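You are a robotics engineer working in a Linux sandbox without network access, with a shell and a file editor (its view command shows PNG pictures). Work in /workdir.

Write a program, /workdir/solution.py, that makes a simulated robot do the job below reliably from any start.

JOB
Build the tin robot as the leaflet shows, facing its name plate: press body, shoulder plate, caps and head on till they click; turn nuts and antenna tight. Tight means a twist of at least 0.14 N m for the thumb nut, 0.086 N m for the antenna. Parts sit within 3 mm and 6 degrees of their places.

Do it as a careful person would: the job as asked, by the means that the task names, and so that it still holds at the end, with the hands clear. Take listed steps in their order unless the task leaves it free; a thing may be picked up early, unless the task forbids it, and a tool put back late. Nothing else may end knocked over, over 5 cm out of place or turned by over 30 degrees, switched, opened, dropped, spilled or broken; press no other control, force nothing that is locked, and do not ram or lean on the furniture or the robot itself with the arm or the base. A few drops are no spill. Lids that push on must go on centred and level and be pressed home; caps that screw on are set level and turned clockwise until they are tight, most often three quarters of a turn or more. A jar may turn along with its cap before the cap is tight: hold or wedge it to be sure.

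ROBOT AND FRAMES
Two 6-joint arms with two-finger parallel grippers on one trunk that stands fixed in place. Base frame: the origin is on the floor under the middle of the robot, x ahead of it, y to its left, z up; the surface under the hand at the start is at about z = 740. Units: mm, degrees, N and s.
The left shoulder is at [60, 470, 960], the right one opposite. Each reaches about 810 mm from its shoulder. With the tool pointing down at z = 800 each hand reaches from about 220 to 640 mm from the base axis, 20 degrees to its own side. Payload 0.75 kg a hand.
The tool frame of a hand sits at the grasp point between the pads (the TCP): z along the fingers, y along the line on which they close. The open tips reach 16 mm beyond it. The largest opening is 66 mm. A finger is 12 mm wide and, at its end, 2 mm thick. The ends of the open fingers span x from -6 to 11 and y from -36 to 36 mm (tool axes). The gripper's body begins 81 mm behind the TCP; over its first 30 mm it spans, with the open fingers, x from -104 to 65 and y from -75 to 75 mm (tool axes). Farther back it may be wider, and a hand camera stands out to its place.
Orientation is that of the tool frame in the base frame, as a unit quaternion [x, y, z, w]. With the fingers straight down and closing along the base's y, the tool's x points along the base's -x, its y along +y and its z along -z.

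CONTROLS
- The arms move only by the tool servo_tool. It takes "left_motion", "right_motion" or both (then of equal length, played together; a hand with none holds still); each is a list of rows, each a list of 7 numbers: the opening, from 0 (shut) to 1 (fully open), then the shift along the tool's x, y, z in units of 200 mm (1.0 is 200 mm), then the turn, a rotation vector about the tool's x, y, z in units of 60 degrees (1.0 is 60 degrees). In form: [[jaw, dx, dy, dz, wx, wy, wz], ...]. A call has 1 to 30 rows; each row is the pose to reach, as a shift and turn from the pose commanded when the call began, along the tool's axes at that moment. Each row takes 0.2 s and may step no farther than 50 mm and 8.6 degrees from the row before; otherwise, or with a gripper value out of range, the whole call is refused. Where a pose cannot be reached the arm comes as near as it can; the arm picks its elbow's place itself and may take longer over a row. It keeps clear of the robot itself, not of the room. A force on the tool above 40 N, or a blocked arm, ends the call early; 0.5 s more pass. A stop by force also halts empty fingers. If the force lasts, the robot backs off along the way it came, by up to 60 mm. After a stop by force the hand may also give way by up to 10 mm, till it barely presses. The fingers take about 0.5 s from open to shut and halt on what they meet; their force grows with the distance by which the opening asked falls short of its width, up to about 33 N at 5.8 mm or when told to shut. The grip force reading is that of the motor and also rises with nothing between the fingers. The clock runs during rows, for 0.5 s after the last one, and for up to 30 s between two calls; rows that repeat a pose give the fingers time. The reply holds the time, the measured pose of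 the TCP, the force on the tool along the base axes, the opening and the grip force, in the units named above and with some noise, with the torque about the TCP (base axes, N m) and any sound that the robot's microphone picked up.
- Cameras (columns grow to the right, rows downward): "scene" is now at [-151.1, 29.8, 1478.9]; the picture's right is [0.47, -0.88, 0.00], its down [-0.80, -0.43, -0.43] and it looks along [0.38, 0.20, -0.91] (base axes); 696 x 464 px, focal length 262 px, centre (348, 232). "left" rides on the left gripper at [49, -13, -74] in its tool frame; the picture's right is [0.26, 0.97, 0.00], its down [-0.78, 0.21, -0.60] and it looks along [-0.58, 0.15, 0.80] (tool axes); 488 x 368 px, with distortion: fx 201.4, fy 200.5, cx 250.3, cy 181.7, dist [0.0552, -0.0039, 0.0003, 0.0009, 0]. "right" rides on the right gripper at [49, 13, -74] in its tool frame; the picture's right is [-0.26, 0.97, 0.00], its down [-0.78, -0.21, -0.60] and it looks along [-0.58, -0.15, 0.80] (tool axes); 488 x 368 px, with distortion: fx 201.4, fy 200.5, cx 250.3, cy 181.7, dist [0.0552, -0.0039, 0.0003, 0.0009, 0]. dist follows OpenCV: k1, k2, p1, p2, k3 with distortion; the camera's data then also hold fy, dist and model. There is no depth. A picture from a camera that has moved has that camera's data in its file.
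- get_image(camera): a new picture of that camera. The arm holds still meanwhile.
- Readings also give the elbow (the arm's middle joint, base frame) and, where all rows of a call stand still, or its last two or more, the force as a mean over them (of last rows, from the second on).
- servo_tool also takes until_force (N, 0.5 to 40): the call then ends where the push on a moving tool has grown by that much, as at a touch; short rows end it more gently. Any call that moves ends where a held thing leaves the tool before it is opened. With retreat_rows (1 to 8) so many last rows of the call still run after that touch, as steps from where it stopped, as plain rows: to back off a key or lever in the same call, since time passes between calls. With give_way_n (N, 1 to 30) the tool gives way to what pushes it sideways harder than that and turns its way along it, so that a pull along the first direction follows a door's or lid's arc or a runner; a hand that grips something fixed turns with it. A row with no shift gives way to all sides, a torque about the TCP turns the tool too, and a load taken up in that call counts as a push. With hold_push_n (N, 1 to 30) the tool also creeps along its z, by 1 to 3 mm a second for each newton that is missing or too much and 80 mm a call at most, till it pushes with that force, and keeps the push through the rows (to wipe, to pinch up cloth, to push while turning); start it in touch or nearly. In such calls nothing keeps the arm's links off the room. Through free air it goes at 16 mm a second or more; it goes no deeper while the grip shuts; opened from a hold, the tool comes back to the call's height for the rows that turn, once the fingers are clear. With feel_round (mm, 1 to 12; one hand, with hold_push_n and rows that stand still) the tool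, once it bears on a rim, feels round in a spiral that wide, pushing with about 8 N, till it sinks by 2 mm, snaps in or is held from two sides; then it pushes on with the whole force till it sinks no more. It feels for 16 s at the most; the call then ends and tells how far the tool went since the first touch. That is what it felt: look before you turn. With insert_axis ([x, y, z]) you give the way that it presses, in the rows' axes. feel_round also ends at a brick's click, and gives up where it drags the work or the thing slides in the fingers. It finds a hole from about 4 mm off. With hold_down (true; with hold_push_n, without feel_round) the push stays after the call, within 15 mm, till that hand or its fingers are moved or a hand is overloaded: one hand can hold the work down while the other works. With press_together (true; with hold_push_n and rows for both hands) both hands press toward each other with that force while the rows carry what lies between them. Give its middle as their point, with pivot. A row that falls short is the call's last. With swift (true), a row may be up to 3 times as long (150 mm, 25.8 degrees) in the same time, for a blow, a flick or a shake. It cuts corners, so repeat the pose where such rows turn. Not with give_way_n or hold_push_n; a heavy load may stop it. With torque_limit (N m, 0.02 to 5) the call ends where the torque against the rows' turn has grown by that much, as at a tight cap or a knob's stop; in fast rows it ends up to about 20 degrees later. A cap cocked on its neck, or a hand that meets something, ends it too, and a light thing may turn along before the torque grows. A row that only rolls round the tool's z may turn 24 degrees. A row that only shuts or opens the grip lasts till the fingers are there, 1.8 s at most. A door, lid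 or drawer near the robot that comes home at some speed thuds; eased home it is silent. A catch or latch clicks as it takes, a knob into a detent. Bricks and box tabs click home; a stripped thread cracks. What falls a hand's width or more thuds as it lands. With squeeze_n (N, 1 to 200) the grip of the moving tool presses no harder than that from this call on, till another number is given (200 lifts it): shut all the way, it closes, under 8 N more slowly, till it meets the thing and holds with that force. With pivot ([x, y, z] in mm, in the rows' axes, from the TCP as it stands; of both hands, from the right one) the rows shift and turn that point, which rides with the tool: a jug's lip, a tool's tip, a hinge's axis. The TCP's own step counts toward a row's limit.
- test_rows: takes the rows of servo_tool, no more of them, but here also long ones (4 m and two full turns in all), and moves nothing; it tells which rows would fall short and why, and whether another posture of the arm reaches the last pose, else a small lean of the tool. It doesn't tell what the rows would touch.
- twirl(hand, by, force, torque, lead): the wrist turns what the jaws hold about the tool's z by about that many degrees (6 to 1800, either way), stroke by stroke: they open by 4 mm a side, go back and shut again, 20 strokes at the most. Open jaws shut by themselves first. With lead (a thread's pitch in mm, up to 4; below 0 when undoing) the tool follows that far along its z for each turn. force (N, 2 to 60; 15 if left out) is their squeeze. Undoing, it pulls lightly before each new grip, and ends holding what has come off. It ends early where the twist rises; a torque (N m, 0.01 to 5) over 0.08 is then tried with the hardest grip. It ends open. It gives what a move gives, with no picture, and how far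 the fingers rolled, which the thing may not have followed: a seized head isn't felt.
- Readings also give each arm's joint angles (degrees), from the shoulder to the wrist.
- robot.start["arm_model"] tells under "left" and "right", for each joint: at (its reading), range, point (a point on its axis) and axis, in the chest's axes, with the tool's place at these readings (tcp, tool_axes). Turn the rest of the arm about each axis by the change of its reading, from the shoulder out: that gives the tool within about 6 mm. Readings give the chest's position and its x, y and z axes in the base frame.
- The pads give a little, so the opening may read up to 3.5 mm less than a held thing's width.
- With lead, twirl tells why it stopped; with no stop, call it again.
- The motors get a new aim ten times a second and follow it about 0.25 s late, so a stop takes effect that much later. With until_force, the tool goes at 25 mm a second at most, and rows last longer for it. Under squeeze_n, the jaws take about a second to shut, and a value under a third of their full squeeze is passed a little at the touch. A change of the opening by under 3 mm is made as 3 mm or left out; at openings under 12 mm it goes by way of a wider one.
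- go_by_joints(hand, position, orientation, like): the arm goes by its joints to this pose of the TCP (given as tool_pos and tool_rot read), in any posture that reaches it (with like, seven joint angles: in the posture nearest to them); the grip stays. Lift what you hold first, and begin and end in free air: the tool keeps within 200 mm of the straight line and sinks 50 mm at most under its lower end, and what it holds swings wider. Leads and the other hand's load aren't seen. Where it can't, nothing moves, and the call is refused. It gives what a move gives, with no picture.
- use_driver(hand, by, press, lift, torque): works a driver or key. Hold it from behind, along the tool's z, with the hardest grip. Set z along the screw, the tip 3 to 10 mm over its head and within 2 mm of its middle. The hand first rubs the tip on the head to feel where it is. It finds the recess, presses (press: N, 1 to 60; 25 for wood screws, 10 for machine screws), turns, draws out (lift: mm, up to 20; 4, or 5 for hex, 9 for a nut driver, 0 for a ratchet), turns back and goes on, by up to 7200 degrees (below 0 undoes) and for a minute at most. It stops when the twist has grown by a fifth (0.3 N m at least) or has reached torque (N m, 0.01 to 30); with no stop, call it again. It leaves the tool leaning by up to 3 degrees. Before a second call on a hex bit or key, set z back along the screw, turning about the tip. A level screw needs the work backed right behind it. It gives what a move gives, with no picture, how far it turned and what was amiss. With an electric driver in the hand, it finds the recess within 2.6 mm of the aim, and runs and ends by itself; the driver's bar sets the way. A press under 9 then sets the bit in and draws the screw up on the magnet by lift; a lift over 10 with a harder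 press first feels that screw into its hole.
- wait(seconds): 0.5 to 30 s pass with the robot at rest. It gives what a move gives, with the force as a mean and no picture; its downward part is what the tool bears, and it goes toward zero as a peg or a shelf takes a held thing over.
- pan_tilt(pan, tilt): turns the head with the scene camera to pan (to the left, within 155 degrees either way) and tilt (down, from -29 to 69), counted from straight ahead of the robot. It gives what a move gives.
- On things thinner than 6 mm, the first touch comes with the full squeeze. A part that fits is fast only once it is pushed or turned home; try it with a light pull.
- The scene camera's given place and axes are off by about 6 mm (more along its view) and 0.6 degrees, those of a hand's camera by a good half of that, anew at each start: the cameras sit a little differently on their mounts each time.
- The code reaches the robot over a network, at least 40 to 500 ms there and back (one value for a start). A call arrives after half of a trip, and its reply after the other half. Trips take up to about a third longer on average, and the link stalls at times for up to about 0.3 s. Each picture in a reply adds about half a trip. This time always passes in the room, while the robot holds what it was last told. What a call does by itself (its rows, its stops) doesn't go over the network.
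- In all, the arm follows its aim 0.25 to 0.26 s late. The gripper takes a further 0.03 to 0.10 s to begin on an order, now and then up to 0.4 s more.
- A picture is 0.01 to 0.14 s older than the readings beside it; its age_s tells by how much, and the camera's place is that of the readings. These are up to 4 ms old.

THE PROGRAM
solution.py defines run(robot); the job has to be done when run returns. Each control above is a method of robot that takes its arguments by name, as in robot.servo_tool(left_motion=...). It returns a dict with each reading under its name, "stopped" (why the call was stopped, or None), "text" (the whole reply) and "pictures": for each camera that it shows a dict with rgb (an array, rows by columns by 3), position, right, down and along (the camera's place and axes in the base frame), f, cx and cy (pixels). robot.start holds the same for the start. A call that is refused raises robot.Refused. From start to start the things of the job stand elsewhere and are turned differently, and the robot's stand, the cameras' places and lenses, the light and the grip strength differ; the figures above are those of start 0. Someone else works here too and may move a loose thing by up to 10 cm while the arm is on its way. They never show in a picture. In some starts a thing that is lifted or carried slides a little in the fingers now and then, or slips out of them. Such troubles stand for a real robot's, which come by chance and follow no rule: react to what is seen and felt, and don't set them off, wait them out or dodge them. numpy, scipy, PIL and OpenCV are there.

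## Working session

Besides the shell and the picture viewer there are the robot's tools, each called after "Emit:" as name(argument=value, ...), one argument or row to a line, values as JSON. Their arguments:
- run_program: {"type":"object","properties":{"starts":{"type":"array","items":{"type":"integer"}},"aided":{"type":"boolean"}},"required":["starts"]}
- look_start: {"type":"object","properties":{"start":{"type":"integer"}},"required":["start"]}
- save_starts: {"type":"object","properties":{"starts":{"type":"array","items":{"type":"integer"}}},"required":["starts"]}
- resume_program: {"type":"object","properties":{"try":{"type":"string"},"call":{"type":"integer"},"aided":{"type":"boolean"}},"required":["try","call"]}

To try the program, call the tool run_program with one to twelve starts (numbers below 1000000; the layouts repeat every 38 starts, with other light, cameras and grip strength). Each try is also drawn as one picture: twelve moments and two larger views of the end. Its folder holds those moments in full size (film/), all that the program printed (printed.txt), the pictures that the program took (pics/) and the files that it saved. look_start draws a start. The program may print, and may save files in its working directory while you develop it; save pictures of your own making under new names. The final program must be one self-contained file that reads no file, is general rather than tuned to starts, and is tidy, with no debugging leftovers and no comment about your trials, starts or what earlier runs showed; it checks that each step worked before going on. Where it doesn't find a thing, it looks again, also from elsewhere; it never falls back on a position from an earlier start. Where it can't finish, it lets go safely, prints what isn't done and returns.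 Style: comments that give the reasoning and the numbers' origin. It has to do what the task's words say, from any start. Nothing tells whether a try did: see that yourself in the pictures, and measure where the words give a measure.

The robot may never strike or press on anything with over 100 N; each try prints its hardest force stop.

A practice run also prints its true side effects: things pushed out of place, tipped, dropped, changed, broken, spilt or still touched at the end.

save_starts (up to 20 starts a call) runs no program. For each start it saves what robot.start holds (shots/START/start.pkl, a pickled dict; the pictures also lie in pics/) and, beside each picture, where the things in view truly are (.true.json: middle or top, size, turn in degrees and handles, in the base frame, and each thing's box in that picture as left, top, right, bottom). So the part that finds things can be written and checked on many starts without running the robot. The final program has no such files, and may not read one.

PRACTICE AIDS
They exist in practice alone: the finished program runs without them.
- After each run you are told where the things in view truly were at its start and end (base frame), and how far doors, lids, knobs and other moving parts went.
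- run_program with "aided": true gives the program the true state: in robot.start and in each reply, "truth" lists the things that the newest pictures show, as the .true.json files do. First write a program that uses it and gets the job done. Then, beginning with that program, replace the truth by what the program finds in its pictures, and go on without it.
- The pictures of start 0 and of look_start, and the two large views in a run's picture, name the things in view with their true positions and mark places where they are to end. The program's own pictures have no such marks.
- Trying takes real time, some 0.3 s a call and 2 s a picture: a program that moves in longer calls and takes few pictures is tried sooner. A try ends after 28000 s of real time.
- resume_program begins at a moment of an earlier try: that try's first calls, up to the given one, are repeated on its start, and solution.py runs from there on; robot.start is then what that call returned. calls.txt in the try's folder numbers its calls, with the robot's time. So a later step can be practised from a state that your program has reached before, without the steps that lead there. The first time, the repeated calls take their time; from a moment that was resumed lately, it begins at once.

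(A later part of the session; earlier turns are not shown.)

```bash
cd /workdir && cat src/h_handle.py
```

```text
# ---------------------------------------------------------------------------
# Picking parts up and setting them down, till the left hand holds one as it is to go on.
# ---------------------------------------------------------------------------

PAD = np.array([3.0, 0.0, 12.2])    # The middle of the pads in the tool's axes, 4 mm from the fingertips.
CORNER = shift(8.6, 0, 16.2)        # The corner of the fingertips that is lowest when the hand reaches far out.
STEEPEST = 56                       # With more lean than this, the cameras come down to the table.


class Grip:
    """Two faces to take a part by. A grip that isn't `final` only serves to move or turn the part.

    A `flat` grip is for a thin part that has fallen over: the fingertips' corners take it by its edges.
    With it, the part has to be let go `short` of its place, as the fingers are in the way."""

    def __init__(self, centre, axis, width, final=True, room=22.0, pad=PAD, flat=False, short=0.0):
        self.centre, self.axis, self.width, self.final = np.array(centre, float), axis, width, final
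        self.room, self.pad, self.flat, self.short = room, pad, flat, short


ON_AXIS = PAD * [0, 1, 1]           # What is to be twirled has to sit on the wrist's axis.
GRIPS = {
    # A rod slips out of the narrow fingertips when the stand is slid, so it is taken 16 mm deeper, and aslant.
    'stand': [Grip((s * 22, 6, 41), X, 5.6, room=14, pad=PAD - 16 * Z) for s in BOTH],
    'foot': [Grip((0, 0, 9), Y, 56.4), Grip((0, 0, 9), X, 31.4, False)],
    'leg': [Grip((0, 0, 36), X, 24), Grip((0, 0, 41), X, 24, False, pad=PAD + 1.5 * Z)],
    'hip': [Grip((0, 0, 9.8), Y, 45.1, room=12), Grip((0, 0, 2.5), Y, 56, False)],
    'nut': [Grip((0, 0, 8.5), X, 19.4, pad=ON_AXIS), Grip((0, 0, 5.5), X, 19.4, False)],
    # The body lies on its only side that is narrow enough for the fingers, so it is turned by a side wall.
    'body': [Grip((0, 0, 62), Y, 56)] + [Grip((x, y, z), X, 4, False, 18) for y, z, x in product((-12, 12), (66, 6), (-38, 38))],
    'motor': [Grip((0, 0, 30), X, 35.2), Grip((0, 0, 30), Y, 25.3), Grip((0, 0, 17), X, 35.2, False),
              Grip((0, 0, 17), Y, 25.3, False)],
    # Held at the outer end of its wing, the key leaves room for a hand that leans over the body.
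    'key': [Grip((2, 0, 4), Y, 3.8), Grip((6, 0, 9), Y, 3.8), Grip((0, 0, 10), X, 25.4, room=14, flat=True, short=12)],
    'panel': [Grip((0, 0, 30), Y, 3.8), Grip((0, 0, 29), X, 55.8, flat=True)],
    'shoulder': [Grip((0, 0, 29), Y, 11.8), Grip((0, 0, 29), X, 11.8)],
    'arm': [Grip((0, 0, 8.5), X, 20.8), Grip((0, -30, 8), X, 14.3, False)],
    'cap': [Grip((0, 0, 6.5), X, 21)],
    'ring': [Grip((0, 0, 6), X, 29.8)],
    # The pads have to cover the head's round ears, or they slide off them.
    # Lying, it can also be taken by its top and bottom, above its rod.
    'head': [Grip((0, 0, 28), Y, 41.6), Grip((0, 0, 20.3), X, 53.8, False, pad=PAD - 5 * Z)]
    + [Grip((*spot, 18.5), Z, 37, False) for spot in ((0, 11), (0, -11), (12, 0), (-12, 0))],
    'crown': [Grip((0, 0, 6), X, 31.4), Grip((0, 0, 3.5), X, 31.4, False)],
    'antenna': [Grip((0, 0, 8.5), X, 17.4, pad=ON_AXIS)],
}


class Grasp:
    """A grip with a direction for the hand; H is the tool's pose in the part's frame.

    The hand is spun about the part's z, skewed off the faces, and tilted about the line that it shuts on.
    A slewed grasp is also turned off the faces about the direction `up`; it only serves to fetch a far part nearer."""

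    def __init__(self, grip, spin, tilt, skew=0, slew=0, up=Z, room=None):
        self.grip, self.spin, self.tilt, self.skew, self.slew = grip, spin, tilt, skew, slew
        pole = X if grip.axis is Z else Z
        self.across = turn(pole, spin)[:3, :3] @ grip.axis
        axes = turn(up, slew)[:3, :3] @ np.c_[np.cross(self.across, -pole), self.across, -pole]
        self.H = pose(grip.centre, axes) @ turn(X, skew) @ turn(Y, tilt) @ shift(*-grip.pad)
        self.gape = min(grip.width / math.cos(slew * RAD) + (room or grip.room) + 0.3 * abs(slew), Arm.FULL)


@cache
def grasps(kind):
    spins = range(0, 360, ROUND if REPEAT.get(kind) == ROUND or kind == 'stand' else 180)
    # What stands in the rack can't be turned, but has some play in its slot; a skew gives 20 mm more reach.
    skews = (0, -6, 6) if kind in RACKED else (0,)
    tilts = [*range(-170, 181, 10), -55, -45, 45, 55]
    options = (Grasp(grip, spin, tilt, skew) for grip in GRIPS[kind] for spin in spins for tilt in tilts for skew in skews
               if not grip.flat or abs(tilt) >= 40 and not skew)

    def fits(grasp):
        balls = moved(grasp.H, hand_balls(grasp.gape))
        return SHAPES[kind].gaps(balls[:, :3], balls[:, 3]).min() >= 0

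    return list(filter(fits, options))


class Handler(Finder):
    BACK = 45.0     # The hand looks from this far before a grasp, and leaves by as much.
    FAR, UTMOST = 640, 770      # From the shoulder, along the table: beyond the one a hand has to lean; the other ends its reach.

    def tool_for(self, P, grasp):
        """The tool's pose for a grasp, lifted where a fingertip would come within 1.3 mm of the table."""
        T = P @ grasp.H
        lowest = apply(T, [(x, y * grasp.grip.width / 2, 16.2) for x in (-1.3, 8.6) for y in BOTH])[:, 2].min()
        return raised(T, np.clip(TABLE_Z + 1.3 - lowest, 0, 7 if grasp.grip.flat else 3))

    def room(self, arm, part, P, grasp, obstacles):
        """The readings for a grasp of the part at P, and the least gap on the way in; None if it can't be done."""
        T = self.tool_for(P, grasp)
        q = arm.posture(T)
        if q is None:
            return None
        lifted = raised(T, 0 if part.built and part.kind == 'key' else 30)      # The key in the body only moves sideways.
        way = [q] + [arm.posture(U, q, 2.0) for U in (T @ shift(0, 0, -20), T @ shift(0, 0, -self.BACK), lifted)]
        if any(p is None for p in way):
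            return None
        gape = grasp.gape
        balls = np.concatenate([arm.balls(p, gape) for p in way[:3]])
        if balls[:, 2].min() < TABLE_Z + 1.5 or part.shape.gaps(apply(inv(P), balls[:, :3]), balls[:, 3]).min() < 0:
            return None
        balls = np.r_[balls, arm.balls(way[3], grasp.grip.width)]
        # The fingertips may come close to the table; for this test they are lifted off it.
        balls[:, 2] = np.maximum(balls[:, 2], np.where(balls[:, 3] < 5, TABLE_Z + 12, 0))
        gap = self.gaps(arm, balls, obstacles, ()).min()
        return (q, gap) if gap > 2.5 else None

    def holds(self, arm, part, P, obstacles, options):
        """Yields those of the grasps that the arm can take the part by, with their costs; upright and near ones first."""
        if not options:
            return
        tools = P @ np.array([g.H for g in options])
        wrists = tools[:, :3, 3] - tools[:, :3, 2] * arm.linkage.hand - arm.linkage.shoulder
        lean, span = np.degrees(np.arccos(np.clip(-tools[:, 2, 2], -1, 1))), np.linalg.norm(wrists, axis=1)
        # The camera is best on the shoulder's side of the hand, where the wrist's roll is in its middle.
        roll = np.abs(wrap(np.degrees(np.arctan2(-tools[:, 1, 0], -tools[:, 0, 0]) - np.arctan2(wrists[:, 1], wrists[:, 0]))))
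        costs = lean + 0.1 * roll + 0.3 * np.maximum(span - 560, 0) + 0.2 * np.maximum(300 - span, 0)
        costs += [6 * abs(grasp.skew) + abs(grasp.slew) + 3 * GRIPS[part.kind].index(grasp.grip)
                  + 100 * grasp.grip.flat for grasp in options]
        # Chance keeps a grasp that has failed from being tried over and over.
        costs += 25 * part.misses * np.random.random(len(options))
        for k in np.argsort(costs):
            if lean[k] < STEEPEST and span[k] < 605 and abs(tools[k, 2, 1]) < 0.2:
                found = self.room(arm, part, P, options[k], obstacles)
                if found:
                    yield costs[k] + 3 * max(10 - found[1], 0), options[k]

    def best_holds(self, arm, part, obstacles, options, count=8):
        return sorted(islice(self.holds(arm, part, part.T, obstacles, options), count), key=lambda hold: hold[0])

    def spots(self, part, arm, obstacles):
        """Free places on the table for the part: near it, and well within the left arm's reach."""
        grid = np.stack(np.meshgrid(np.arange(200, 720, 15.0), np.arange(-600, 850, 15.0)), -1).reshape(-1, 2)
        radius = np.linalg.norm(np.sort(part.shape.high - part.shape.low)[1:]) / 2
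        grid = grid[self.beyond_table(grid) < -min(radius, 35) - 20]
        P, gaps = np.c_[grid, np.full(len(grid), TABLE_Z + 10)], np.full(len(grid), 30.0)
        for T, shape in obstacles:
            gaps = np.minimum(gaps, shape.gaps(apply(inv(T), P), np.full(len(P), radius)))
        reach, own = (np.linalg.norm(grid - a.linkage.shoulder[:2], axis=1) for a in (self.left, arm))
        costs = (0.15 * np.linalg.norm(grid - part.centre[:2], axis=1) - 2 * gaps + np.maximum(reach - 520, 0)
                 + 0.5 * np.maximum(320 - reach, 0) + 0.3 * np.maximum(own - 560, 0) + 0.6 * np.maximum(self.beyond_table(grid) + 90, 0))
        chosen = []
        for k in np.argsort(costs):
            if gaps[k] > 10 and own[k] < 720 and all(np.linalg.norm(grid[k] - spot) > 35 for spot in chosen):
                chosen.append(grid[k])
                if len(chosen) == 30:
                    break
        return chosen

    def places(self, arm, part, grasp, up, spot, obstacles):
        """Yields the poses in which the arm can set the part down from this grasp, with `up` upward."""
        if grasp.H[:3, 2] @ up > -math.cos(STEEPEST * RAD):
            return
        options = []
        for yaw in range(0, 360, 20):
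            P = shift(*spot) @ turn(Z, yaw) @ resting(part.shape, up)
            T = P @ grasp.H
            if np.linalg.norm(T[:3, 3] - T[:3, 2] * arm.linkage.hand - arm.linkage.shoulder) < 605:
                q = arm.posture(T)
                if q is not None:
                    options.append((abs(q[3]) + 0.3 * abs(q[5]) + 2 * max(45 - q[2], 0) + max(30 - q[4], 0), yaw, P))
        for _, _, P in sorted(options)[:10]:
            found = self.room(arm, part, P, grasp, obstacles)
            if found and found[1] > 6:
                yield P

    def next_move(self, part, finals, keep_out=(), ignored=()):
        """The arm and the grasp for the part's next move, and where to set it down (None: it stays in the hand).

        `finals` are the grasps that the part can go on with. With `keep_out`, it only has to leave those shapes.
        Returns None if no move gains anything."""
        obstacles = self.obstacles([part, part.host, *ignored])
        if not keep_out:
            for _, grasp in self.best_holds(self.left, part, obstacles, finals):
                return self.left, grasp, None
        up, later, every = part.T[2, :3], self.obstacles([part]) + list(keep_out), grasps(part.kind)
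        righting = [grasp for grasp in every if grasp.H[2, 2] < -math.cos(52 * RAD)]

        def upright(grasp, lean=40):
            # Where the hand would have to lean by over 45 degrees, the part is set down aslant and rocks upright.
            way = -grasp.H[:3, 2]
            return turn(np.cross(Z, way), angle_between(way, Z) - lean)[:3, 2] if way[2] < 0.7 else Z

        def can(arms, P, options):
            return any(next(self.holds(arm, part, P, later, options), None) for arm in arms)

        def nearer(P):
            reach, was = (np.linalg.norm((T[:3, 3] - self.left.linkage.shoulder)[:2]) for T in (P, part.T))
            return up[2] < 0.9 or bool(keep_out) or reach < was - 40 or can([self.left], P, every[::7]) and not can([self.left], part.T, every)

        # In the order of how much a move gains: which grasps serve, which way is up then, and what must hold there.
        aims = [(righting, upright, lambda P: can([self.left], P, finals)), (righting, upright, nearer)]
        if part.kind in RACKED and up[2] < 0.9:
            aims = [(every, lambda grasp: up, lambda P: can([self.left], P, finals))]
        if up[2] < -0.5:
            # What lies upside down is first set on its side; what can't stand there, aslant on an edge, to tip upright.
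            lean = 40 if any(abs(rest[2]) < 0.2 for rest in RESTS[part.kind]) else 52
            aims.append(([g for g in every if 0.5 < g.H[2, 2] < 0.65], lambda grasp: upright(grasp, lean), lambda P: True))
        if up[2] < 0.9:
            aims.append((every, lambda grasp: up, lambda P: can(self.arms, P, righting)))
        slewed = (Grasp(g.grip, g.spin, g.tilt, 0, slew, up) for g in every for slew in (0, -15, 15, -30, 30, -45, 45)
                  if abs(g.across @ up) < 0.1 and g.H[:3, 2] @ up < -0.5 and (part.kind not in RACKED or not slew) and part.host is None)
        aims.append((slewed, lambda grasp: up, lambda P: can(self.arms, P, righting)))
        for options, upward, serves in aims:
            options = list(options)
            picks = [(cost, arm, grasp) for arm in self.arms for cost, grasp in self.best_holds(arm, part, obstacles, options)]
            # A hand that leans reaches farther, so such grasps are tried too, after the best.
            picks += [(cost + 100, arm, grasp) for arm in self.arms for cost, grasp in
                      self.best_holds(arm, part, obstacles, [g for g in options if abs(g.tilt) >= 30], 4)]
            spots = {arm: self.spots(part, arm, later) for arm in {pick[1] for pick in picks}}
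            for first, last in ((0, 4), (4, 30)):
                for _, arm, grasp in sorted(picks, key=lambda pick: pick[0]):
                    for spot in spots[arm][first:last]:
                        tries = 1 if REPEAT.get(part.kind) == ROUND and upward(grasp) is Z else 5
                        for P in islice(self.places(arm, part, grasp, upward(grasp), spot, later), tries):
                            if serves(settled(part.shape, P)):
                                return arm, grasp, P
        return None

    def sight(self, arm, part, search):
        """Measures a part from where the hand is. One that was slid or rocked upright may have turned by some 20 degrees."""
        self.belief.loosen(part.guess, [1, 1, 0, 0, 0, 1.5] if part.host is None else np.full(6, 0.3))
        together = [part] + [other for other in self.parts if other.root is part.root and other is not part]
        arm.shoot()
        start = self.belief.save()
        for angle in (0, -12, 12, -24, 24) if part.host is None else (0,):
            if angle:
                self.belief.restore(start)
                self.belief.loosen(part.guess, [10, 10, 0, 0, 0, 6])
                part.guess.move([0, 0, 0, 0, 0, angle])
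            # Close up, half of the stand's edges are lost in what its rods mirror.
            if self.fit([arm], together, (8, 4, 2), 24 if angle else search)[part] > (0.65 if angle else FOUND + 0.1 * (not part.built)):
                break
        else:
            if part.built and part.host:
< truncated lines 240-256 >
...T, grasp, self.obstacles([part, part.host])):
                return False
            change = to_step(inv(before) @ part.T)
            if np.linalg.norm(change[:3]) < 3 and np.linalg.norm(change[3:]) < 6:
                break
            arm.glide(T @ shift(0, 0, -35))
        part.ups = RESTS[part.kind]
        # On a part that lies flat, the fingertips brush the table.
        T = raised(T, -2 * grip.flat)
        arm.land(T @ shift(0, 0, -30), T, 5, grasp.gape, not grip.flat)
        miss = to_step(inv(T) @ arm.T)
        note('  grasp miss', miss, arm.force, arm.bias)
        if miss[2] < -4 - grip.flat:
            arm.glide(T @ shift(0, 0, -self.BACK))
            raise Trouble('the fingers met something on the way to the %s' % part.kind)
        arm.grip(0)
        for height in (2, 4):
            # Fingers that stay too wide have caught a wider step of the part, just below the grip.
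            if arm.opening > grip.width + 1.5 and not grasp.slew and not grip.flat:
                note('  too wide', arm.opening)
                arm.grip(grasp.gape)
                arm.land(raised(T, height + 8), raised(T, height), 3)
                arm.grip(0)
        # The pads give, so the opening reads up to 3.5 mm under the width.
        if not max(grip.width - 5, 0.3) < arm.opening < (grasp.gape - 3 if grasp.slew else grip.width + 1.5):
            width = arm.opening
            arm.grip(grasp.gape)
            arm.glide(arm.T @ shift(0, 0, -self.BACK))
            raise Trouble('the fingers shut to %.1f mm on the %s' % (width, part.kind))
        return True

    def pick(self, arm, part, grasp):
        part.misses += 1
        if not self.close_on(arm, part, grasp):
            return False
        # The shutting fingers centre the part and square it up.
        held, grip = inv(arm.T) @ part.T, grasp.grip
        middle, across = apply(held, grip.centre), held[:3, :3] @ grasp.across
        squared = turn(np.cross(across, Y), angle_between(across, Y) * (0.6 if grasp.slew and grip.width > 5 else 1))
        held = shift(middle[0], 0, middle[2]) @ squared @ shift(*-middle) @ held
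        self.put(part, arm, held, [1.2, 0.3, 0.8, 1.5, 2, 1], grip.pad)
        arm.grasp, arm.stops, arm.failures = grasp, 0, 0
        arm.glide(raised(arm.T, 30), step=10)
        self.gauge([arm], part)
        part.misses = 0
        return True

    def empty(self, arm):
        width = arm.grasp.grip.width
        return arm.opening < max(min(width - 6, 0.7 * width), 0.3)

    def gauge(self, viewers, part, beside=(), enough=0.62):
        """Measures how the part sits in the hand. Till `enough` of its edges are found, it tries slides and swings."""
        arm = part.host
        if self.empty(arm):
            raise Trouble('the %s has left the fingers' % part.kind)
        if arm.grasp.slew:
            return
        for viewer in viewers:
            viewer.shoot()
        self.belief.loosen(part.guess, [0.6, 0.1, 0.6, 0.5, 1, 0.3])
        start, results = self.belief.save(), []
        slides = [(0, 0, 0)] + [(x, z, a) for a in (0, -12, 12) for x, z in ((0, 4), (4, 2), (-4, 2), (0, 8), (0, -4))]
        for x, z, angle in slides:
            self.belief.restore(start)
            if results:
                self.belief.loosen(part.guess, [2, 0.5, 2, 2, 6, 2])
                part.guess.move([x, 0, z, 0, angle, 0])
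            results.append((self.fit(viewers, [part, *beside], (8, 4, 2))[part], self.belief.save()))
            if results[-1][0] > enough:
                break
            # The hand's own camera sees what is held by its thin side edge on, so it can't tell more.
            if len(results) == 1 and (part in self.hidden or viewers == [arm] and part.kind in RACKED and arm.opening < 5):
                return
        found, best = max(results, key=lambda result: result[0] + 0.08 * (result is results[0]))
        self.belief.restore(best)
        note('  in hand', to_step(arm.grasp.H @ inv(arm.T) @ part.T), arm.opening)
        # Against a background of its own colour a part shows few edges, so one that was seen before is given more credit.
        if found < (0.75 * FOUND if beside else FOUND):
            raise Trouble('the %s is not seen in the fingers' % part.kind)

    def let_go(self, arm, gape, back):
        """Opens the fingers and draws them back, or else up."""
        arm.grip(gape)
        ways = [arm.T @ shift(0, 0, -back), raised(arm.T, back), arm.T @ shift(0, 0, -back / 2)]
        arm.glide(next((T for T in ways if arm.posture(T, arm.q, 1.0) is not None), ways[-1]), step=12)

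    def lowered(self, arm, P):
        """The part's pose P, turned about the upright so that the hand keeps the heading that was planned for it."""
        M = P @ arm.grasp.H @ inv(arm.T) @ arm.held.T @ inv(P)
        middle = shift(*apply(P, arm.held.shape.centre))
        return middle @ turn(Z, heading([M[0, 0] + M[1, 1], M[1, 0] - M[0, 1]])) @ inv(middle) @ P

    def feel_down(self, arm):
        """Lowers a part that sits in the fingers nobody knows how, till it keeps the soft arm from following."""
        top, part = arm.T, arm.held
        for depth in range(4, 60, 4):
            arm.glide(raised(top, -depth), step=4)
            if arm.T[2, 3] > top[2, 3] - depth + 3:
                break
        note('  felt down', depth, arm.force)
        self.lose(part)
        self.let_go(arm, arm.opening + 20, self.BACK)

    def set_down(self, arm, P):
        part = arm.held
        self.park(arm.other)
        start = arm.posture(raised(self.lowered(arm, P) @ inv(part.T) @ arm.T, 25), None, 0.5)
        if start is None:
            raise Trouble('the %s can not be set down as it is held' % part.kind)
        self.travel(arm, start)
        try:
            self.gauge([arm], part)
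        except Trouble:
            if not self.empty(arm):
                self.feel_down(arm)
            raise
        P = self.lowered(arm, P)
        T = P @ inv(part.T) @ arm.T
        # It is aimed 1 mm into the table, so that the part surely stands before the fingers open.
        arm.land(raised(T, 15), raised(T, -1), 3, free=False)
        note('  set down miss', to_step(inv(T) @ arm.T), arm.force)
        P = shift(*((part.centre - apply(P, part.shape.centre)) * [1, 1, 0])) @ P
        self.lay(part, settled(part.shape, P), 2, 3)
        self.let_go(arm, arm.grasp.gape, self.BACK)
        # What was held askew has swung in the fingers, what can't stand has tipped over, and a thin part may have.
        if part.kind in RACKED:
            part.ups = RESTS[part.kind]
        if (arm.grasp.slew or 0.17 < part.T[2, 2] < 0.9
                or part.kind in RACKED and self.look([arm], [part], reaches=(8, 4, 2), search=12)[part] < 0.58):
            point = part.centre
            self.lose(part)
            self.inspect(point)
            if not part.guess:
                raise Trouble('the %s was not seen again after it was set down' % part.kind)

    def put_away(self, arm):
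        """Sets down what the hand holds, with as little turning as may be. If that has failed twice,
        the part is lowered by feel: over a free spot if there is a way to one, or else where it is."""
        part, obstacles = arm.held, self.obstacles()
        spots, arm.grasp = self.spots(part, arm, obstacles), copy(arm.grasp)
        arm.grasp.H, arm.failures = inv(part.T) @ arm.T, arm.failures + 1
        ups = sorted(RESTS[part.kind], key=lambda up: -up @ part.T[2, :3])
        for up, spot in product(ups, spots[arm.failures - 1:] if arm.failures < 3 else []):
            for P in self.places(arm, part, arm.grasp, up, spot, obstacles):
                return self.set_down(arm, P)
        height = TABLE_Z + 30 + max(self.load(arm)[:, 2].max(), 16)
        postures = (arm.posture(downward([*spot, height], heading(spot - arm.linkage.shoulder[:2]))) for spot in spots)
        for q in islice((q for q in postures if q is not None), 2):
            if self.route(arm, q) is not None:
                self.travel(arm, q)
                break
        part.misses = 2
        self.feel_down(arm)

    def shove(self, point, radius):
        """Pushes a thing that can't be made out or gripped with the fingertips, so that it comes to lie in the open."""
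        obstacles, options = self.obstacles(), []
        for arm, yaw in product(self.arms, range(0, 360, 30)):
            frame = shift(*point[:2], TABLE_Z) @ turn(Z, yaw)
            end = apply(frame, [[30 + radius, 0, 10]])
            if arm.held or self.beyond_table(end[0]) > -40:
                continue
            crowded = -min(shape.gaps(apply(inv(T), end), np.array([radius]))[0] for T, shape in obstacles)
            # Chance keeps a second try from being the same as the first.
            cost = 2 * crowded + 0.3 * abs(np.linalg.norm(end - arm.linkage.shoulder) - 480) + 30 * np.random.random()
            # The fingertips pass 6 mm over the table, or as far over the stand's plate.
            for height, half, pitch, lean in product((6, 21), (0, 180), (0, -20, 20, -40, 40), (0, -25, 25)):
                hand = shift(0, 0, height) @ turn(X, lean) @ downward(np.zeros(3), half, pitch) @ shift(-3.6, 0, -16.2)
                path = [frame @ shift(x, 0, z) @ hand for x, z in ((-radius - 12, 60), (-radius - 12, 0), (0, 0), (30, 0), (20, 60))]
                options.append((cost + abs(pitch) + abs(lean) + 3 * height, arm, path))
        for _, arm, path in sorted(options, key=lambda option: option[0]):
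            way = [arm.posture(T) for T in path]
            if all(q is not None and np.abs(q - way[0]).max() < 50 for q in way) and all(
                    self.gaps(arm, arm.balls(q, 12), obstacles, ()).min() > 2 for q in way):
                note('shove', arm.side, point, path[3][:3, 3] - path[2][:3, 3], path[2][:3, 2:])
                self.park(arm.other)
                self.travel(arm, way[0], 12)
                arm.glide(*path[1:], step=8)
                return

    def rake_from(self, part):
        """An arm, and a pose in which its shut fingers rest on the part: behind its far edge if they reach so far,
        or else on its top. Returns None if they don't reach it at all."""
        obstacles, heights = self.obstacles([part]), np.arange(3.0, 85, 1.5)
        for beyond, arm, pitch, yaw in product(range(60, -45, -3), self.arms, (35, 45, 52, 57), (0, -20, 20)):
            way = (part.centre - arm.linkage.shoulder) * [1, 1, 0]
            if arm.held or np.linalg.norm(way) + beyond > self.UTMOST:
                continue
            T = downward([*(part.centre + beyond * unit(way))[:2], TABLE_Z], heading(way) + yaw, pitch) @ inv(CORNER)
            balls = np.concatenate([moved(inv(part.T) @ raised(T, height), hand_balls(0)) for height in heights])
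            touching = part.shape.gaps(balls[:, :3], balls[:, 3]).reshape(len(heights), -1).min(1) < 0
            T = raised(T, heights[touching].max(initial=0))
            postures = [arm.posture(U) for U in (T, raised(T, 30), self.drawn_in(arm, T))]
            if touching.any() and all(q is not None for q in postures):
                balls = np.concatenate([arm.balls(q, jaw) for q, jaw in zip(postures, (0, Arm.FULL, 0))])
                if self.gaps(arm, balls, obstacles, ()).min() > 4:
                    return arm, T
        return None

    def drawn_in(self, arm, T):
        """Where a raking hand ends: 45 mm nearer, and steeper, which keeps the wrist clear of its dead point."""
        return shift(*(45 * unit((arm.linkage.shoulder - T[:3, 3]) * [1, 1, 0]))) @ T @ CORNER @ turn(Y, 10) @ inv(CORNER)

    def rake(self, part, arm, T):
        """Draws a part that is too far for any grasp nearer, with the fingers bearing on it by 5 N."""
        planned, up = part.centre, part.T[2, :3]
        self.park(arm.other)
        self.travel(arm, arm.posture(raised(T, 30)), Arm.FULL)
        self.sight(arm, part, 24)
        T = shift(*(part.centre - planned)) @ T
        note('rake', part.kind, arm.side, part.centre, T[:3, 3], T[:3, 2])
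        arm.grip(0)
        arm.land(raised(T, 20), T, 4, free=False)
        arm.play([aim + arm.bend(-5 * Z) for aim in arm.lead(arm.line([T, self.drawn_in(arm, T)], 4, arm.q), arm.q)])
        note('  raked', arm.T[:3, 3] - T[:3, 3], arm.force)
        self.lose(part)
        part.ups = [rest for rest in part.ups if rest @ up > -0.5]      # It may have tipped, but not turned over.
        arm.glide(raised(arm.T, 45))

    def dislodge(self, part):
        """Changes how a part lies that no hand can get at, after which it has to be found anew."""
        far = min(np.linalg.norm((part.centre - arm.linkage.shoulder)[:2]) for arm in self.arms) > self.FAR
        if far and (start := self.rake_from(part)):
            self.rake(part, *start)
        else:
            self.lose(part)
            self.shove(part.whence, part.shape.radius)
        part.misses = 0

    def loose(self):
        return [part for part in self.parts if part.host is None and not part.built and part.kind != 'rack']

    def upright_grasps(self, part):
        return [g for g in grasps(part.kind) if g.grip.final and not g.tilt]

    def make_room(self, part, finals, keep_out):
        """Moves away a loose neighbour that keeps the hands from the part. Returns False if there is none."""
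        others = [other for other in self.loose() if other is not part]
        move = self.next_move(part, finals, keep_out, others)
        hands_room = [(shift(*part.centre[:2], TABLE_Z), Shape(rod(360, 0, 100, BLACK)))]
        for other in others if move else []:
            if not self.room(move[0], part, part.T, move[1], [(other.T, other.shape)]):
                note('blocker', other.kind, other.centre)
                self.fetch(other, self.upright_grasps(other), [*keep_out, *hands_room], False)
                return True
        return False

    def fetch(self, part, finals, keep_out=(), may_clear=True):
        """Moves the part till the left hand holds it by a final grasp, or till it has left the shapes `keep_out`."""
        for _ in range(8):
            stubborn = part.misses > 2 and part.host is None
            move = None if stubborn else self.next_move(part, finals, keep_out)
            if move is None:
                if may_clear and not stubborn and self.make_room(part, finals, keep_out):
                    continue
                if part.host is None:
                    self.dislodge(part)
                raise Trouble('no hand can get at the %s' % part.kind)
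            arm, grasp, place = move
            note('move', part.kind, arm.side, grasp.grip.centre, grasp.spin, grasp.tilt, grasp.slew, part.centre, place is not None and place[:3, 3])
            if self.pick(arm, part, grasp):
                if place is None:
                    return
                self.set_down(arm, place)
                if keep_out:
                    return
        raise Trouble('the %s could not be brought to hand' % part.kind)
```

```bash
cd /workdir && sed -n 1,330p src/i_build.py
```

```text
# ---------------------------------------------------------------------------
# Building: the left hand puts each part on while the right hand's camera watches from the side.
# ---------------------------------------------------------------------------

class Step:
    """One part's place in its host's frame. It goes in along `way`; `gates` are the distances
    from its place at which a hole has to meet a pin."""

    def __init__(self, kind, host, seat, gates, finish=None, stop=0.0, torque=0.0, way=-Z):
        self.kind, self.host, self.seat, self.gates = kind, host, shift(*seat), gates
        self.finish, self.stop, self.way, self.torque = finish, stop, way, torque
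        # A wide part that is blocked at one end swings in the fingers, and so lets the hand sink some way too.
        self.deep = 3.3 if kind in ('body', 'shoulder') else 2.3
        # How far in a part has to be to be pressed or let go; the panel slides down the rest of its slot by itself.
        self.enough = gates[-1] - 3 if finish == 'press' else gates[-1] - 7 if kind == 'panel' else stop + 2.5
        self.part, self.spin, self.pushes, self.begun, self.done = None, 0, 0, False, False


# The leaflet's order. The places follow from the parts' sizes: each rests on the one before.
STEPS = (
    [('foot', 'stand', (s * 22, -5.6, 15.5), (84.5, 73, 8.5)) for s in BOTH]
    + [('leg', 'stand', (s * 22, 6, 31.5), (68.5, 57)) for s in BOTH]
    + [('hip', 'stand', (0, 6, 77.5), (22.5, 11))]
    + [('nut', 'stand', (s * 22, 6, 88.5), (11.5,), 'screw', 6.2, 0.14) for s in BOTH]
    + [('body', 'hip', (0, 0, 5), (6.5,), 'press', 1),
       ('motor', 'body', (0, 3.8, 29), (43, 16.4)),
       ('key', 'body', (57.4, 3.8, 47.3), (37.3, 15.3), None, 0, 0, -X),
       ('panel', 'body', (0, -21.6, 30), (42, 35), None, 19),
       ('shoulder', 'body', (0, 0, 65.8), (6.2,), 'press')]
    + [('arm', 'shoulder', (s * 52, 0, 11.8), (23.6, 15.8)) for s in BOTH]
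    + [('cap', 'shoulder', (s * 52, 0, 27.6), (7.8,), 'press') for s in BOTH]
    + [('ring', 'shoulder', (0, 0, 11.8), (21, 9.3)),
       ('head', 'shoulder', (0, 0, 22.8), (10,), 'press'),
       ('crown', 'head', (0, 0, 37.6), (17.6,)),
       ('antenna', 'head', (0, 0, 47.8), (7.4,), 'screw', 4, 0.086)])
# Where the fingertips can push on a part that has to click, and their opening there.
PUSHES = {'body': ((0, 2.6, 29), 0), 'shoulder': ((0, 0, 11.8), 30), 'cap': ((0, 0, 15.8), 0), 'head': ((0, 0, 37), 18)}


class Swollen:
    """A shape with 10 mm to spare round it."""

    def __init__(self, shape):
        self.shape = shape

    def gaps(self, points, radii):
        return self.shape.gaps(points, radii + 10)


class Builder(Handler):
    HOVER = 7.0     # A part is lined up this far before its first gate.
    SWEEP = 93.0    # Half the stand's diagonal, with 12 mm to spare.

    def __init__(self, robot):
        super().__init__(robot)
        self.steps = [Step(*step) for step in STEPS]

    def built(self, kind):
        return next(part for part in self.kit if part.kind == kind and part.built)

    def corridor(self, start, end):
        """The room that the stand sweeps, turning as it may."""
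        sweep = Shape(rod(2 * self.SWEEP, 0, 100, BLACK))
        return [(shift(*point, TABLE_Z), sweep) for point in np.linspace(start, end, 2 + int(np.linalg.norm(end - start) / 40))]

    def within(self, part, shapes):
        balls = moved(part.T, part.shape.balls)
        return any(shape.gaps(apply(inv(T), balls[:, :3]), balls[:, 3]).min() < 0 for T, shape in shapes)

    def rack_gap(self, *corners):
        """How near the stand comes to the rack on ways through these points; sliding swings its corners by a third as far."""
        stand, rack = self.built('stand'), self.first('rack')
        corners = np.broadcast_arrays(stand.T[:2, 3], *corners)
        way = np.concatenate([np.linspace(a, b, 12) for a, b in zip(corners, corners[1:])])
        if not rack.guess:
            return np.full(way.shape[1], 99.0)
        slid = np.linalg.norm(np.diff(way, axis=0, prepend=way[:1]), axis=2).cumsum(0)
        edge = apply(rack.T, list(product(np.linspace(-75, 75, 9), (-22, 22), [0])))[:, :2]
        seen = np.abs((edge - way[:, :, None]) @ stand.T[:2, :2])
        square = np.linalg.norm(np.maximum(seen - stand.shape.high[:2], 0), axis=3).min(2)
        return np.maximum(square - slid / 3, np.linalg.norm(seen, axis=3).min(2) - self.SWEEP)[1:].min(0)

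    def choose_site(self):
        """Where to build, and where to slide the stand next; the rack has to stay, so the way may lead round it.

        Twirling needs an upright hand, which reaches 560 mm at the antenna's height."""
        here = self.built('stand').T[:2, 3]
        grid = np.stack(np.meshgrid(np.arange(280, 600, 10.0), np.arange(-50, 350, 10.0)), -1).reshape(-1, 2)
        grid = np.r_[[here], grid[self.beyond_table(grid) < -90]]
        left, right = (np.linalg.norm(grid - arm.linkage.shoulder[:2], axis=1) for arm in self.arms)
        length = np.linalg.norm(grid - here, axis=1)
        costs = (0.02 * np.maximum(left - 460, 0) + 0.02 * np.maximum(right - 780, 0) + 0.003 * length + (length > 0)
                 + 100 * ((left > 515) | (left < 340) | (right > 860)) + 2 * (self.rack_gap(grid) < 5) * (length > 0))
        costs += 0.012 * np.maximum(self.beyond_table(grid) + 170, 0)       # What falls should stay on the table.
        # The key goes in from 115 mm to the side, where the hand must still be able to lean either way.
        key = np.linalg.norm(grid + 115 * self.built('stand').T[:2, 0] - self.left.linkage.shoulder[:2], axis=1)
        costs += 0.04 * np.maximum(key - 515, 0)
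        # The right hand passes its parts over at the table's front edge, midway between the arms: that has to stay free.
        front = -self.table[np.argmin(self.table[:, 0]), 2] / self.table[:, 0].min()
        costs += 0.06 * np.maximum(220 - np.linalg.norm(grid - [max(front + 60, 300), 0], axis=1), 0)
        way = np.linspace(np.broadcast_to(here, grid.shape), grid, 12)
        for part in self.parts:
            if part.host is None and not part.built:
                gaps = cdist(way.reshape(-1, 2), apply(part.T, part.shape.balls[:, :3])[:, :2]).min(1).reshape(12, -1)
                if part.kind == 'rack':
                    costs += 2 * ramp(gaps[-1], 170, 100) + 30 * ramp(gaps[-1], 110, 80) * (length > 0)
                else:
                    costs += 0.3 * ramp(gaps[-1], 170, 100) + (gaps.min(0) < 100) * (length > 0)
        hemmed = np.zeros(len(grid))
        for T, shape in self.fixtures:
            P = apply(inv(T), np.c_[grid, np.full(len(grid), TABLE_Z + 10)])
            hemmed += 0.2 * (30 - shape.gaps(P, np.full(len(P), 150.0)))
        site = grid[np.argmin(costs + hemmed)]
        if self.rack_gap([site])[0] > 5:
            return site, site
        costs = (0.003 * (length + np.linalg.norm(grid - site, axis=1)) + 0.1 * np.maximum(15 - self.rack_gap(grid, site), 0)
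                 + 0.02 * np.maximum(left - 620, 0) + 0.1 * hemmed + 100 * (length < 40))
        return site, grid[np.argmin(costs)]

    def drag_stand(self, site):
        """The stand outweighs the hand's payload, so it is slid by the foot of its leading rod."""
        arm, stand = self.left, self.built('stand')
        way = np.r_[site - stand.T[:2, 3], 0]
        ahead = max(GRIPS['stand'], key=lambda grip: stand.T[:3, :3] @ grip.centre @ way)

        def aslant(grasp):
            return abs(np.cross(stand.T[:3, :3] @ grasp.across, unit(way))[2])

        others = self.obstacles([stand])
        holds = list(islice(self.holds(arm, stand, stand.T, others, [
            g for g in grasps('stand') if g.grip is ahead and abs(g.tilt) >= 20]), 120))
        holds.sort(key=lambda hold: hold[0] - 0.8 * min(abs(hold[1].tilt), 30) + 60 * aslant(hold[1]))
        for share, (_, grasp) in product((1, 0.7, 0.4), holds):
            # A pull along the pads makes the rod creep out of them within some 110 mm; a pull across them doesn't.
            pull = way * min(share, 80 / (aslant(grasp) * np.linalg.norm(way) + 1))
            if all(self.room(arm, stand, shift(*(pull * t)) @ stand.T, grasp, others) for t in (1, 0.5)):
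                note('drag', pull, grasp.spin, grasp.tilt, aslant(grasp))
                if self.close_on(arm, stand, grasp):
                    start = arm.T
                    arm.glide(shift(*pull) @ start, step=10)
                    self.lay(stand, shift(*((arm.T - start)[:3, 3] * [1, 1, 0])) @ stand.T, 8, 15)
                    arm.grip(grasp.gape)
                    arm.glide(arm.T @ shift(0, 0, -self.BACK), raised(arm.T @ shift(0, 0, -self.BACK), 45))
                    self.travel(arm, self.viewpoint(arm, stand.centre, (0, 25, -25), (0, 12, 25)), Arm.FULL)
                    self.sight(arm, stand, 24)
                return
        raise Trouble('the left hand can not get at the stand')

    def survey_stand(self):
        """Views of the stand from several sides place it, and teach both arms their true poses near it."""
        stand = self.built('stand')
        for arm in self.arms:
            facing = heading(stand.centre - arm.linkage.shoulder)
            views = [(0, 10, 260), (-70, 0, 210), (70, 0, 210), (0, 0, 170)] if arm is self.left else [(0, 35, 260), (-45, 45, 230), (45, 45, 230)]
            for yaw, pitch, distance in views:
                q = arm.posture(self.aimed(arm, stand.centre, downward(stand.centre, facing + yaw, pitch), distance))
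                if q is not None and self.gaps(arm, arm.balls(q, Arm.FULL), self.obstacles(), ()).min() > 15:
                    self.travel(arm, q, Arm.FULL)
                    self.sight(arm, stand, 24)
            self.park(arm)

    def prepare_site(self):
        stand = self.built('stand')
        for _ in range(9):
            site, stop = self.choose_site()
            note('site', site, stop, stand.T[:2, 3], heading(stand.T[:3, 0]))
            if np.linalg.norm(site - stand.T[:2, 3]) < 25:
                break
            corridor = self.corridor(stand.T[:2, 3], stop) + self.corridor(stop, site)
            for part in self.loose():
                if self.within(part, corridor):
                    self.fetch(part, self.upright_grasps(part), corridor)
            self.drag_stand(stop)
        self.survey_stand()
        self.clear_shadow()

    def clear_shadow(self):
        """Moves away the parts that no hand could get at once the robot has grown beside them."""
        stand, fixtures = self.built('stand'), self.fixtures
        places, robot = {'stand': stand.T}, []
        for step in self.steps:
            places[step.kind] = places[step.host] @ step.seat
            for part in self.loose():
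                if part.kind == step.kind:
                    finals, others = self.upright_grasps(part), self.loose()
                    try:
                        self.fixtures = fixtures + robot
                        shadowed = self.next_move(part, finals, (), others) is None
                    finally:
                        self.fixtures = fixtures
                    if shadowed:
                        note('shadowed', part.kind, part.centre)
                        self.fetch(part, finals, [(stand.T, Shape(rod(300, 0, 250, BLACK)))])
            robot.append((places[step.kind], Swollen(SHAPES[step.kind])))

    def goal(self, step, distance=0.0, spin=0.0):
        """The pose that the step's part is to have, this far before its place."""
        return self.built(step.host).T @ shift(*(-step.way * distance)) @ step.seat @ turn(Z, spin)

    def stroke(self, step, H, grip, spin, spare):
        """How good it is to put the part on with the tool at H in its frame; None if it can't be done.

        A plan keeps some degrees and millimetres to `spare`, since the part will sit a little otherwise in the hand."""
        arm, way, stop = self.left, [], step.stop + grip.short
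        for distance in (step.gates[0] + 20, step.gates[0], (step.gates[0] + stop) / 2, stop):
            way.append(arm.posture(self.goal(step, distance, spin) @ H, way[-1] if way else None, spare))
            if way[-1] is None:
                return None
        balls = np.concatenate([arm.balls(q, grip.width + 6) for q in way])
        gap = self.gaps(arm, balls, self.obstacles([step.part]), ()).min()
        if gap < spare - 4.5:
            return None
        # The other camera sees most when it looks between the fingers; a twirl needs the wrist's roll both ways.
        side = (self.goal(step, 0, spin) @ H)[:3, 0] @ unit((self.goal(step)[:3, 3] - self.right.linkage.shoulder) * [1, 1, 0])
        return 2 * min(gap, 8) + 8 * abs(side) - abs(way[0][5]) / (6 if step.finish == 'screw' else 20), way[0]

    def best_spin(self, step, H, grip, spare):
        options = [(self.stroke(step, H, grip, spin, spare), spin) for spin in range(0, 360, REPEAT.get(step.kind, 360))]
        return max(((found[0], spin) for found, spin in options if found), default=(0, None))[1]

    def final_grasps(self, step):
        @cache
        def serves(grip, spin, tilt):
            return self.best_spin(step, Grasp(grip, spin, tilt).H, grip, 3.5) is not None

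        steepest = 30 if step.kind in RACKED else 0
        return [g for g in grasps(step.kind) if g.grip.final and abs(g.tilt) <= steepest + 20 * g.grip.flat
                and serves(g.grip, g.spin % REPEAT.get(step.kind, 360), g.tilt)]

    def tool_at(self, step, distance, offset=np.zeros(6)):
        """The tool's pose that holds the part this far before its place, off by a small step in the host's axes."""
        goal = self.goal(step, distance)
        return goal @ from_step(offset) @ turn(Z, step.spin) @ inv(step.part.T) @ self.left.T

    def whereabouts(self, step):
        """How far the part is before its place, and its step from the line that it should go along."""
        error = to_step(inv(self.goal(step)) @ step.part.T @ turn(Z, -step.spin))
        distance = -error[:3] @ step.way
        error[:3] += distance * step.way
        return distance, error

    def push(self, step):
        return -self.left.force @ self.goal(step)[:3, :3] @ step.way

    def neighbours(self, step):
        """What is measured along with the step's part: its host first."""
        host = self.built(step.host)
        return [host] + [part for part in self.parts if part.built and part is not host and part is not step.part
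                         and np.linalg.norm(part.centre - self.goal(step)[:3, 3]) < part.shape.radius + 45]

    def line_up(self, step, viewers, distance):
        """Holds the part still, this far before its place, and measures it and the host with both cameras."""
        arm = self.left
        for _ in range(3):
            self.gauge(viewers, step.part, self.neighbours(step))
            if not self.robot_seen:
                raise Trouble('the stand is not where it was')
            now, error = self.whereabouts(step)
            note('  lined up', now, error, np.sqrt(np.diag(self.belief.doubt([Back(link) for link in self.built(step.host).chain[::-1]] + step.part.chain))))
            if np.linalg.norm(error[:3]) < 2.5 and np.linalg.norm(error[3:]) < 2 and abs(now - distance) < 4:
                return
            arm.land(self.tool_at(step, distance + 8), self.tool_at(step, distance), 2)

    def peck(self, step, gate, offset):
        """Tries the gate straight on; returns how deep the part went, and where. A blocked part presses with some 9 N."""
        # Winding the joints back draws the part out by another 3 mm, and it has to stay within the gate before.
        start = min([gate + 5] + [before - 5.5 for before in step.gates if before > gate])
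        self.left.land(self.tool_at(step, start, offset), self.tool_at(step, gate - 4.2, offset), 1.6, free=False)
        distance, error = self.whereabouts(step)
        note('  peck depth %.1f push %.1f' % (gate - distance, self.push(step)), error, offset[:3])
        if 0.5 < gate - distance < step.deep:
            # It is on a chamfer or in a tight hole, and gets twice the push.
            self.left.glide(self.tool_at(step, gate - 8, offset), step=2)
            note('  twice depth %.1f push %.1f' % (gate - self.whereabouts(step)[0], self.push(step)))
        return gate - self.whereabouts(step)[0], error[:3]

    def enter(self, step, gate, viewers):
        """Gets the hole onto its pin. A blocked peck makes the spots round it less likely; the next goes to the likeliest.

        The cameras are right to some 0.5 mm, seldom worse than 2 mm, and a landing scatters by 0.6 mm.
        Returns False if something stops the part well before the gate."""
        across = np.array([axis for axis in np.eye(3) if not axis @ step.way])
        spots = self.lead[:3] + np.array(list(product(np.linspace(-3, 3, 25), repeat=2))) @ across

        def near(points):
            return np.exp(-cdist(points, spots, 'sqeuclidean') / 2 / 0.6 ** 2)

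        odds, drift = (1.5 + cdist([self.lead[:3]], spots, 'sqeuclidean')[0]) ** -2.5, np.zeros(3)
        for count in range(1, 25):
            self.lead[:3] = spots[np.argmax(near(spots) @ odds)]
            depth, spot = self.peck(step, gate, self.lead - np.r_[drift, 0, 0, 0])
            if not -4 < depth < step.deep:
                self.lead[:3] -= drift
                return depth > 0
            # A chamfer or a pin may have kept the part from the spot that it was sent to, so both lose some of their odds.
            odds *= (1 - 0.6 * near([spot])[0]) * (1 - 0.3 * near([self.lead[:3]])[0])
            drift = np.clip(drift + 0.3 * np.clip(spot - self.lead[:3], -1.5, 1.5), -1.5, 1.5)
            if count % 6 == 0 or depth > 1.6:
                # The pecks may have shifted the part in the fingers.
                self.left.glide(self.tool_at(step, gate + 4), step=4)
                self.gauge(viewers, step.part, self.neighbours(step))
        raise Trouble('the %s does not go in' % step.kind)

    def slide(self, step, distance):
        arm = self.left
        arm.glide(self.tool_at(step, distance, self.lead), step=4)
        note('  slid', distance, *self.whereabouts(step), self.push(step))

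    def present(self, part):
        """The hand that holds a flat part sees it edge on, so the other camera is shown its face."""
        arm, spot = self.left, self.built('stand').T[:3, 3] + 215 * Z
        facing = heading(spot - self.right.linkage.shoulder)
        postures = [arm.posture(downward(spot, facing + yaw)) for yaw in (-75, -105, 75, 105)]
        self.travel(arm, min((q for q in postures if q is not None), key=lambda q: abs(q[5])))
        if self.watch(self.right, part.centre, [part]):
            self.belief.loosen(part.guess, [1, 0, 2, 0, 3, 0])
            self.gauge([self.right], part, enough=0.8)

    def approach(self, step):
        """Brings the held part before its first gate, and the right camera beside it."""
        arm, part = self.left, step.part
        if part.kind in RACKED and not arm.grasp.grip.flat:
            self.present(part)
        H = inv(part.T) @ arm.T
        spin = self.best_spin(step, H, arm.grasp.grip, 0.5)
        if spin is None:
            raise Trouble('the %s can not go on as it is held' % part.kind)
        step.spin, gate = spin, step.gates[0]
```

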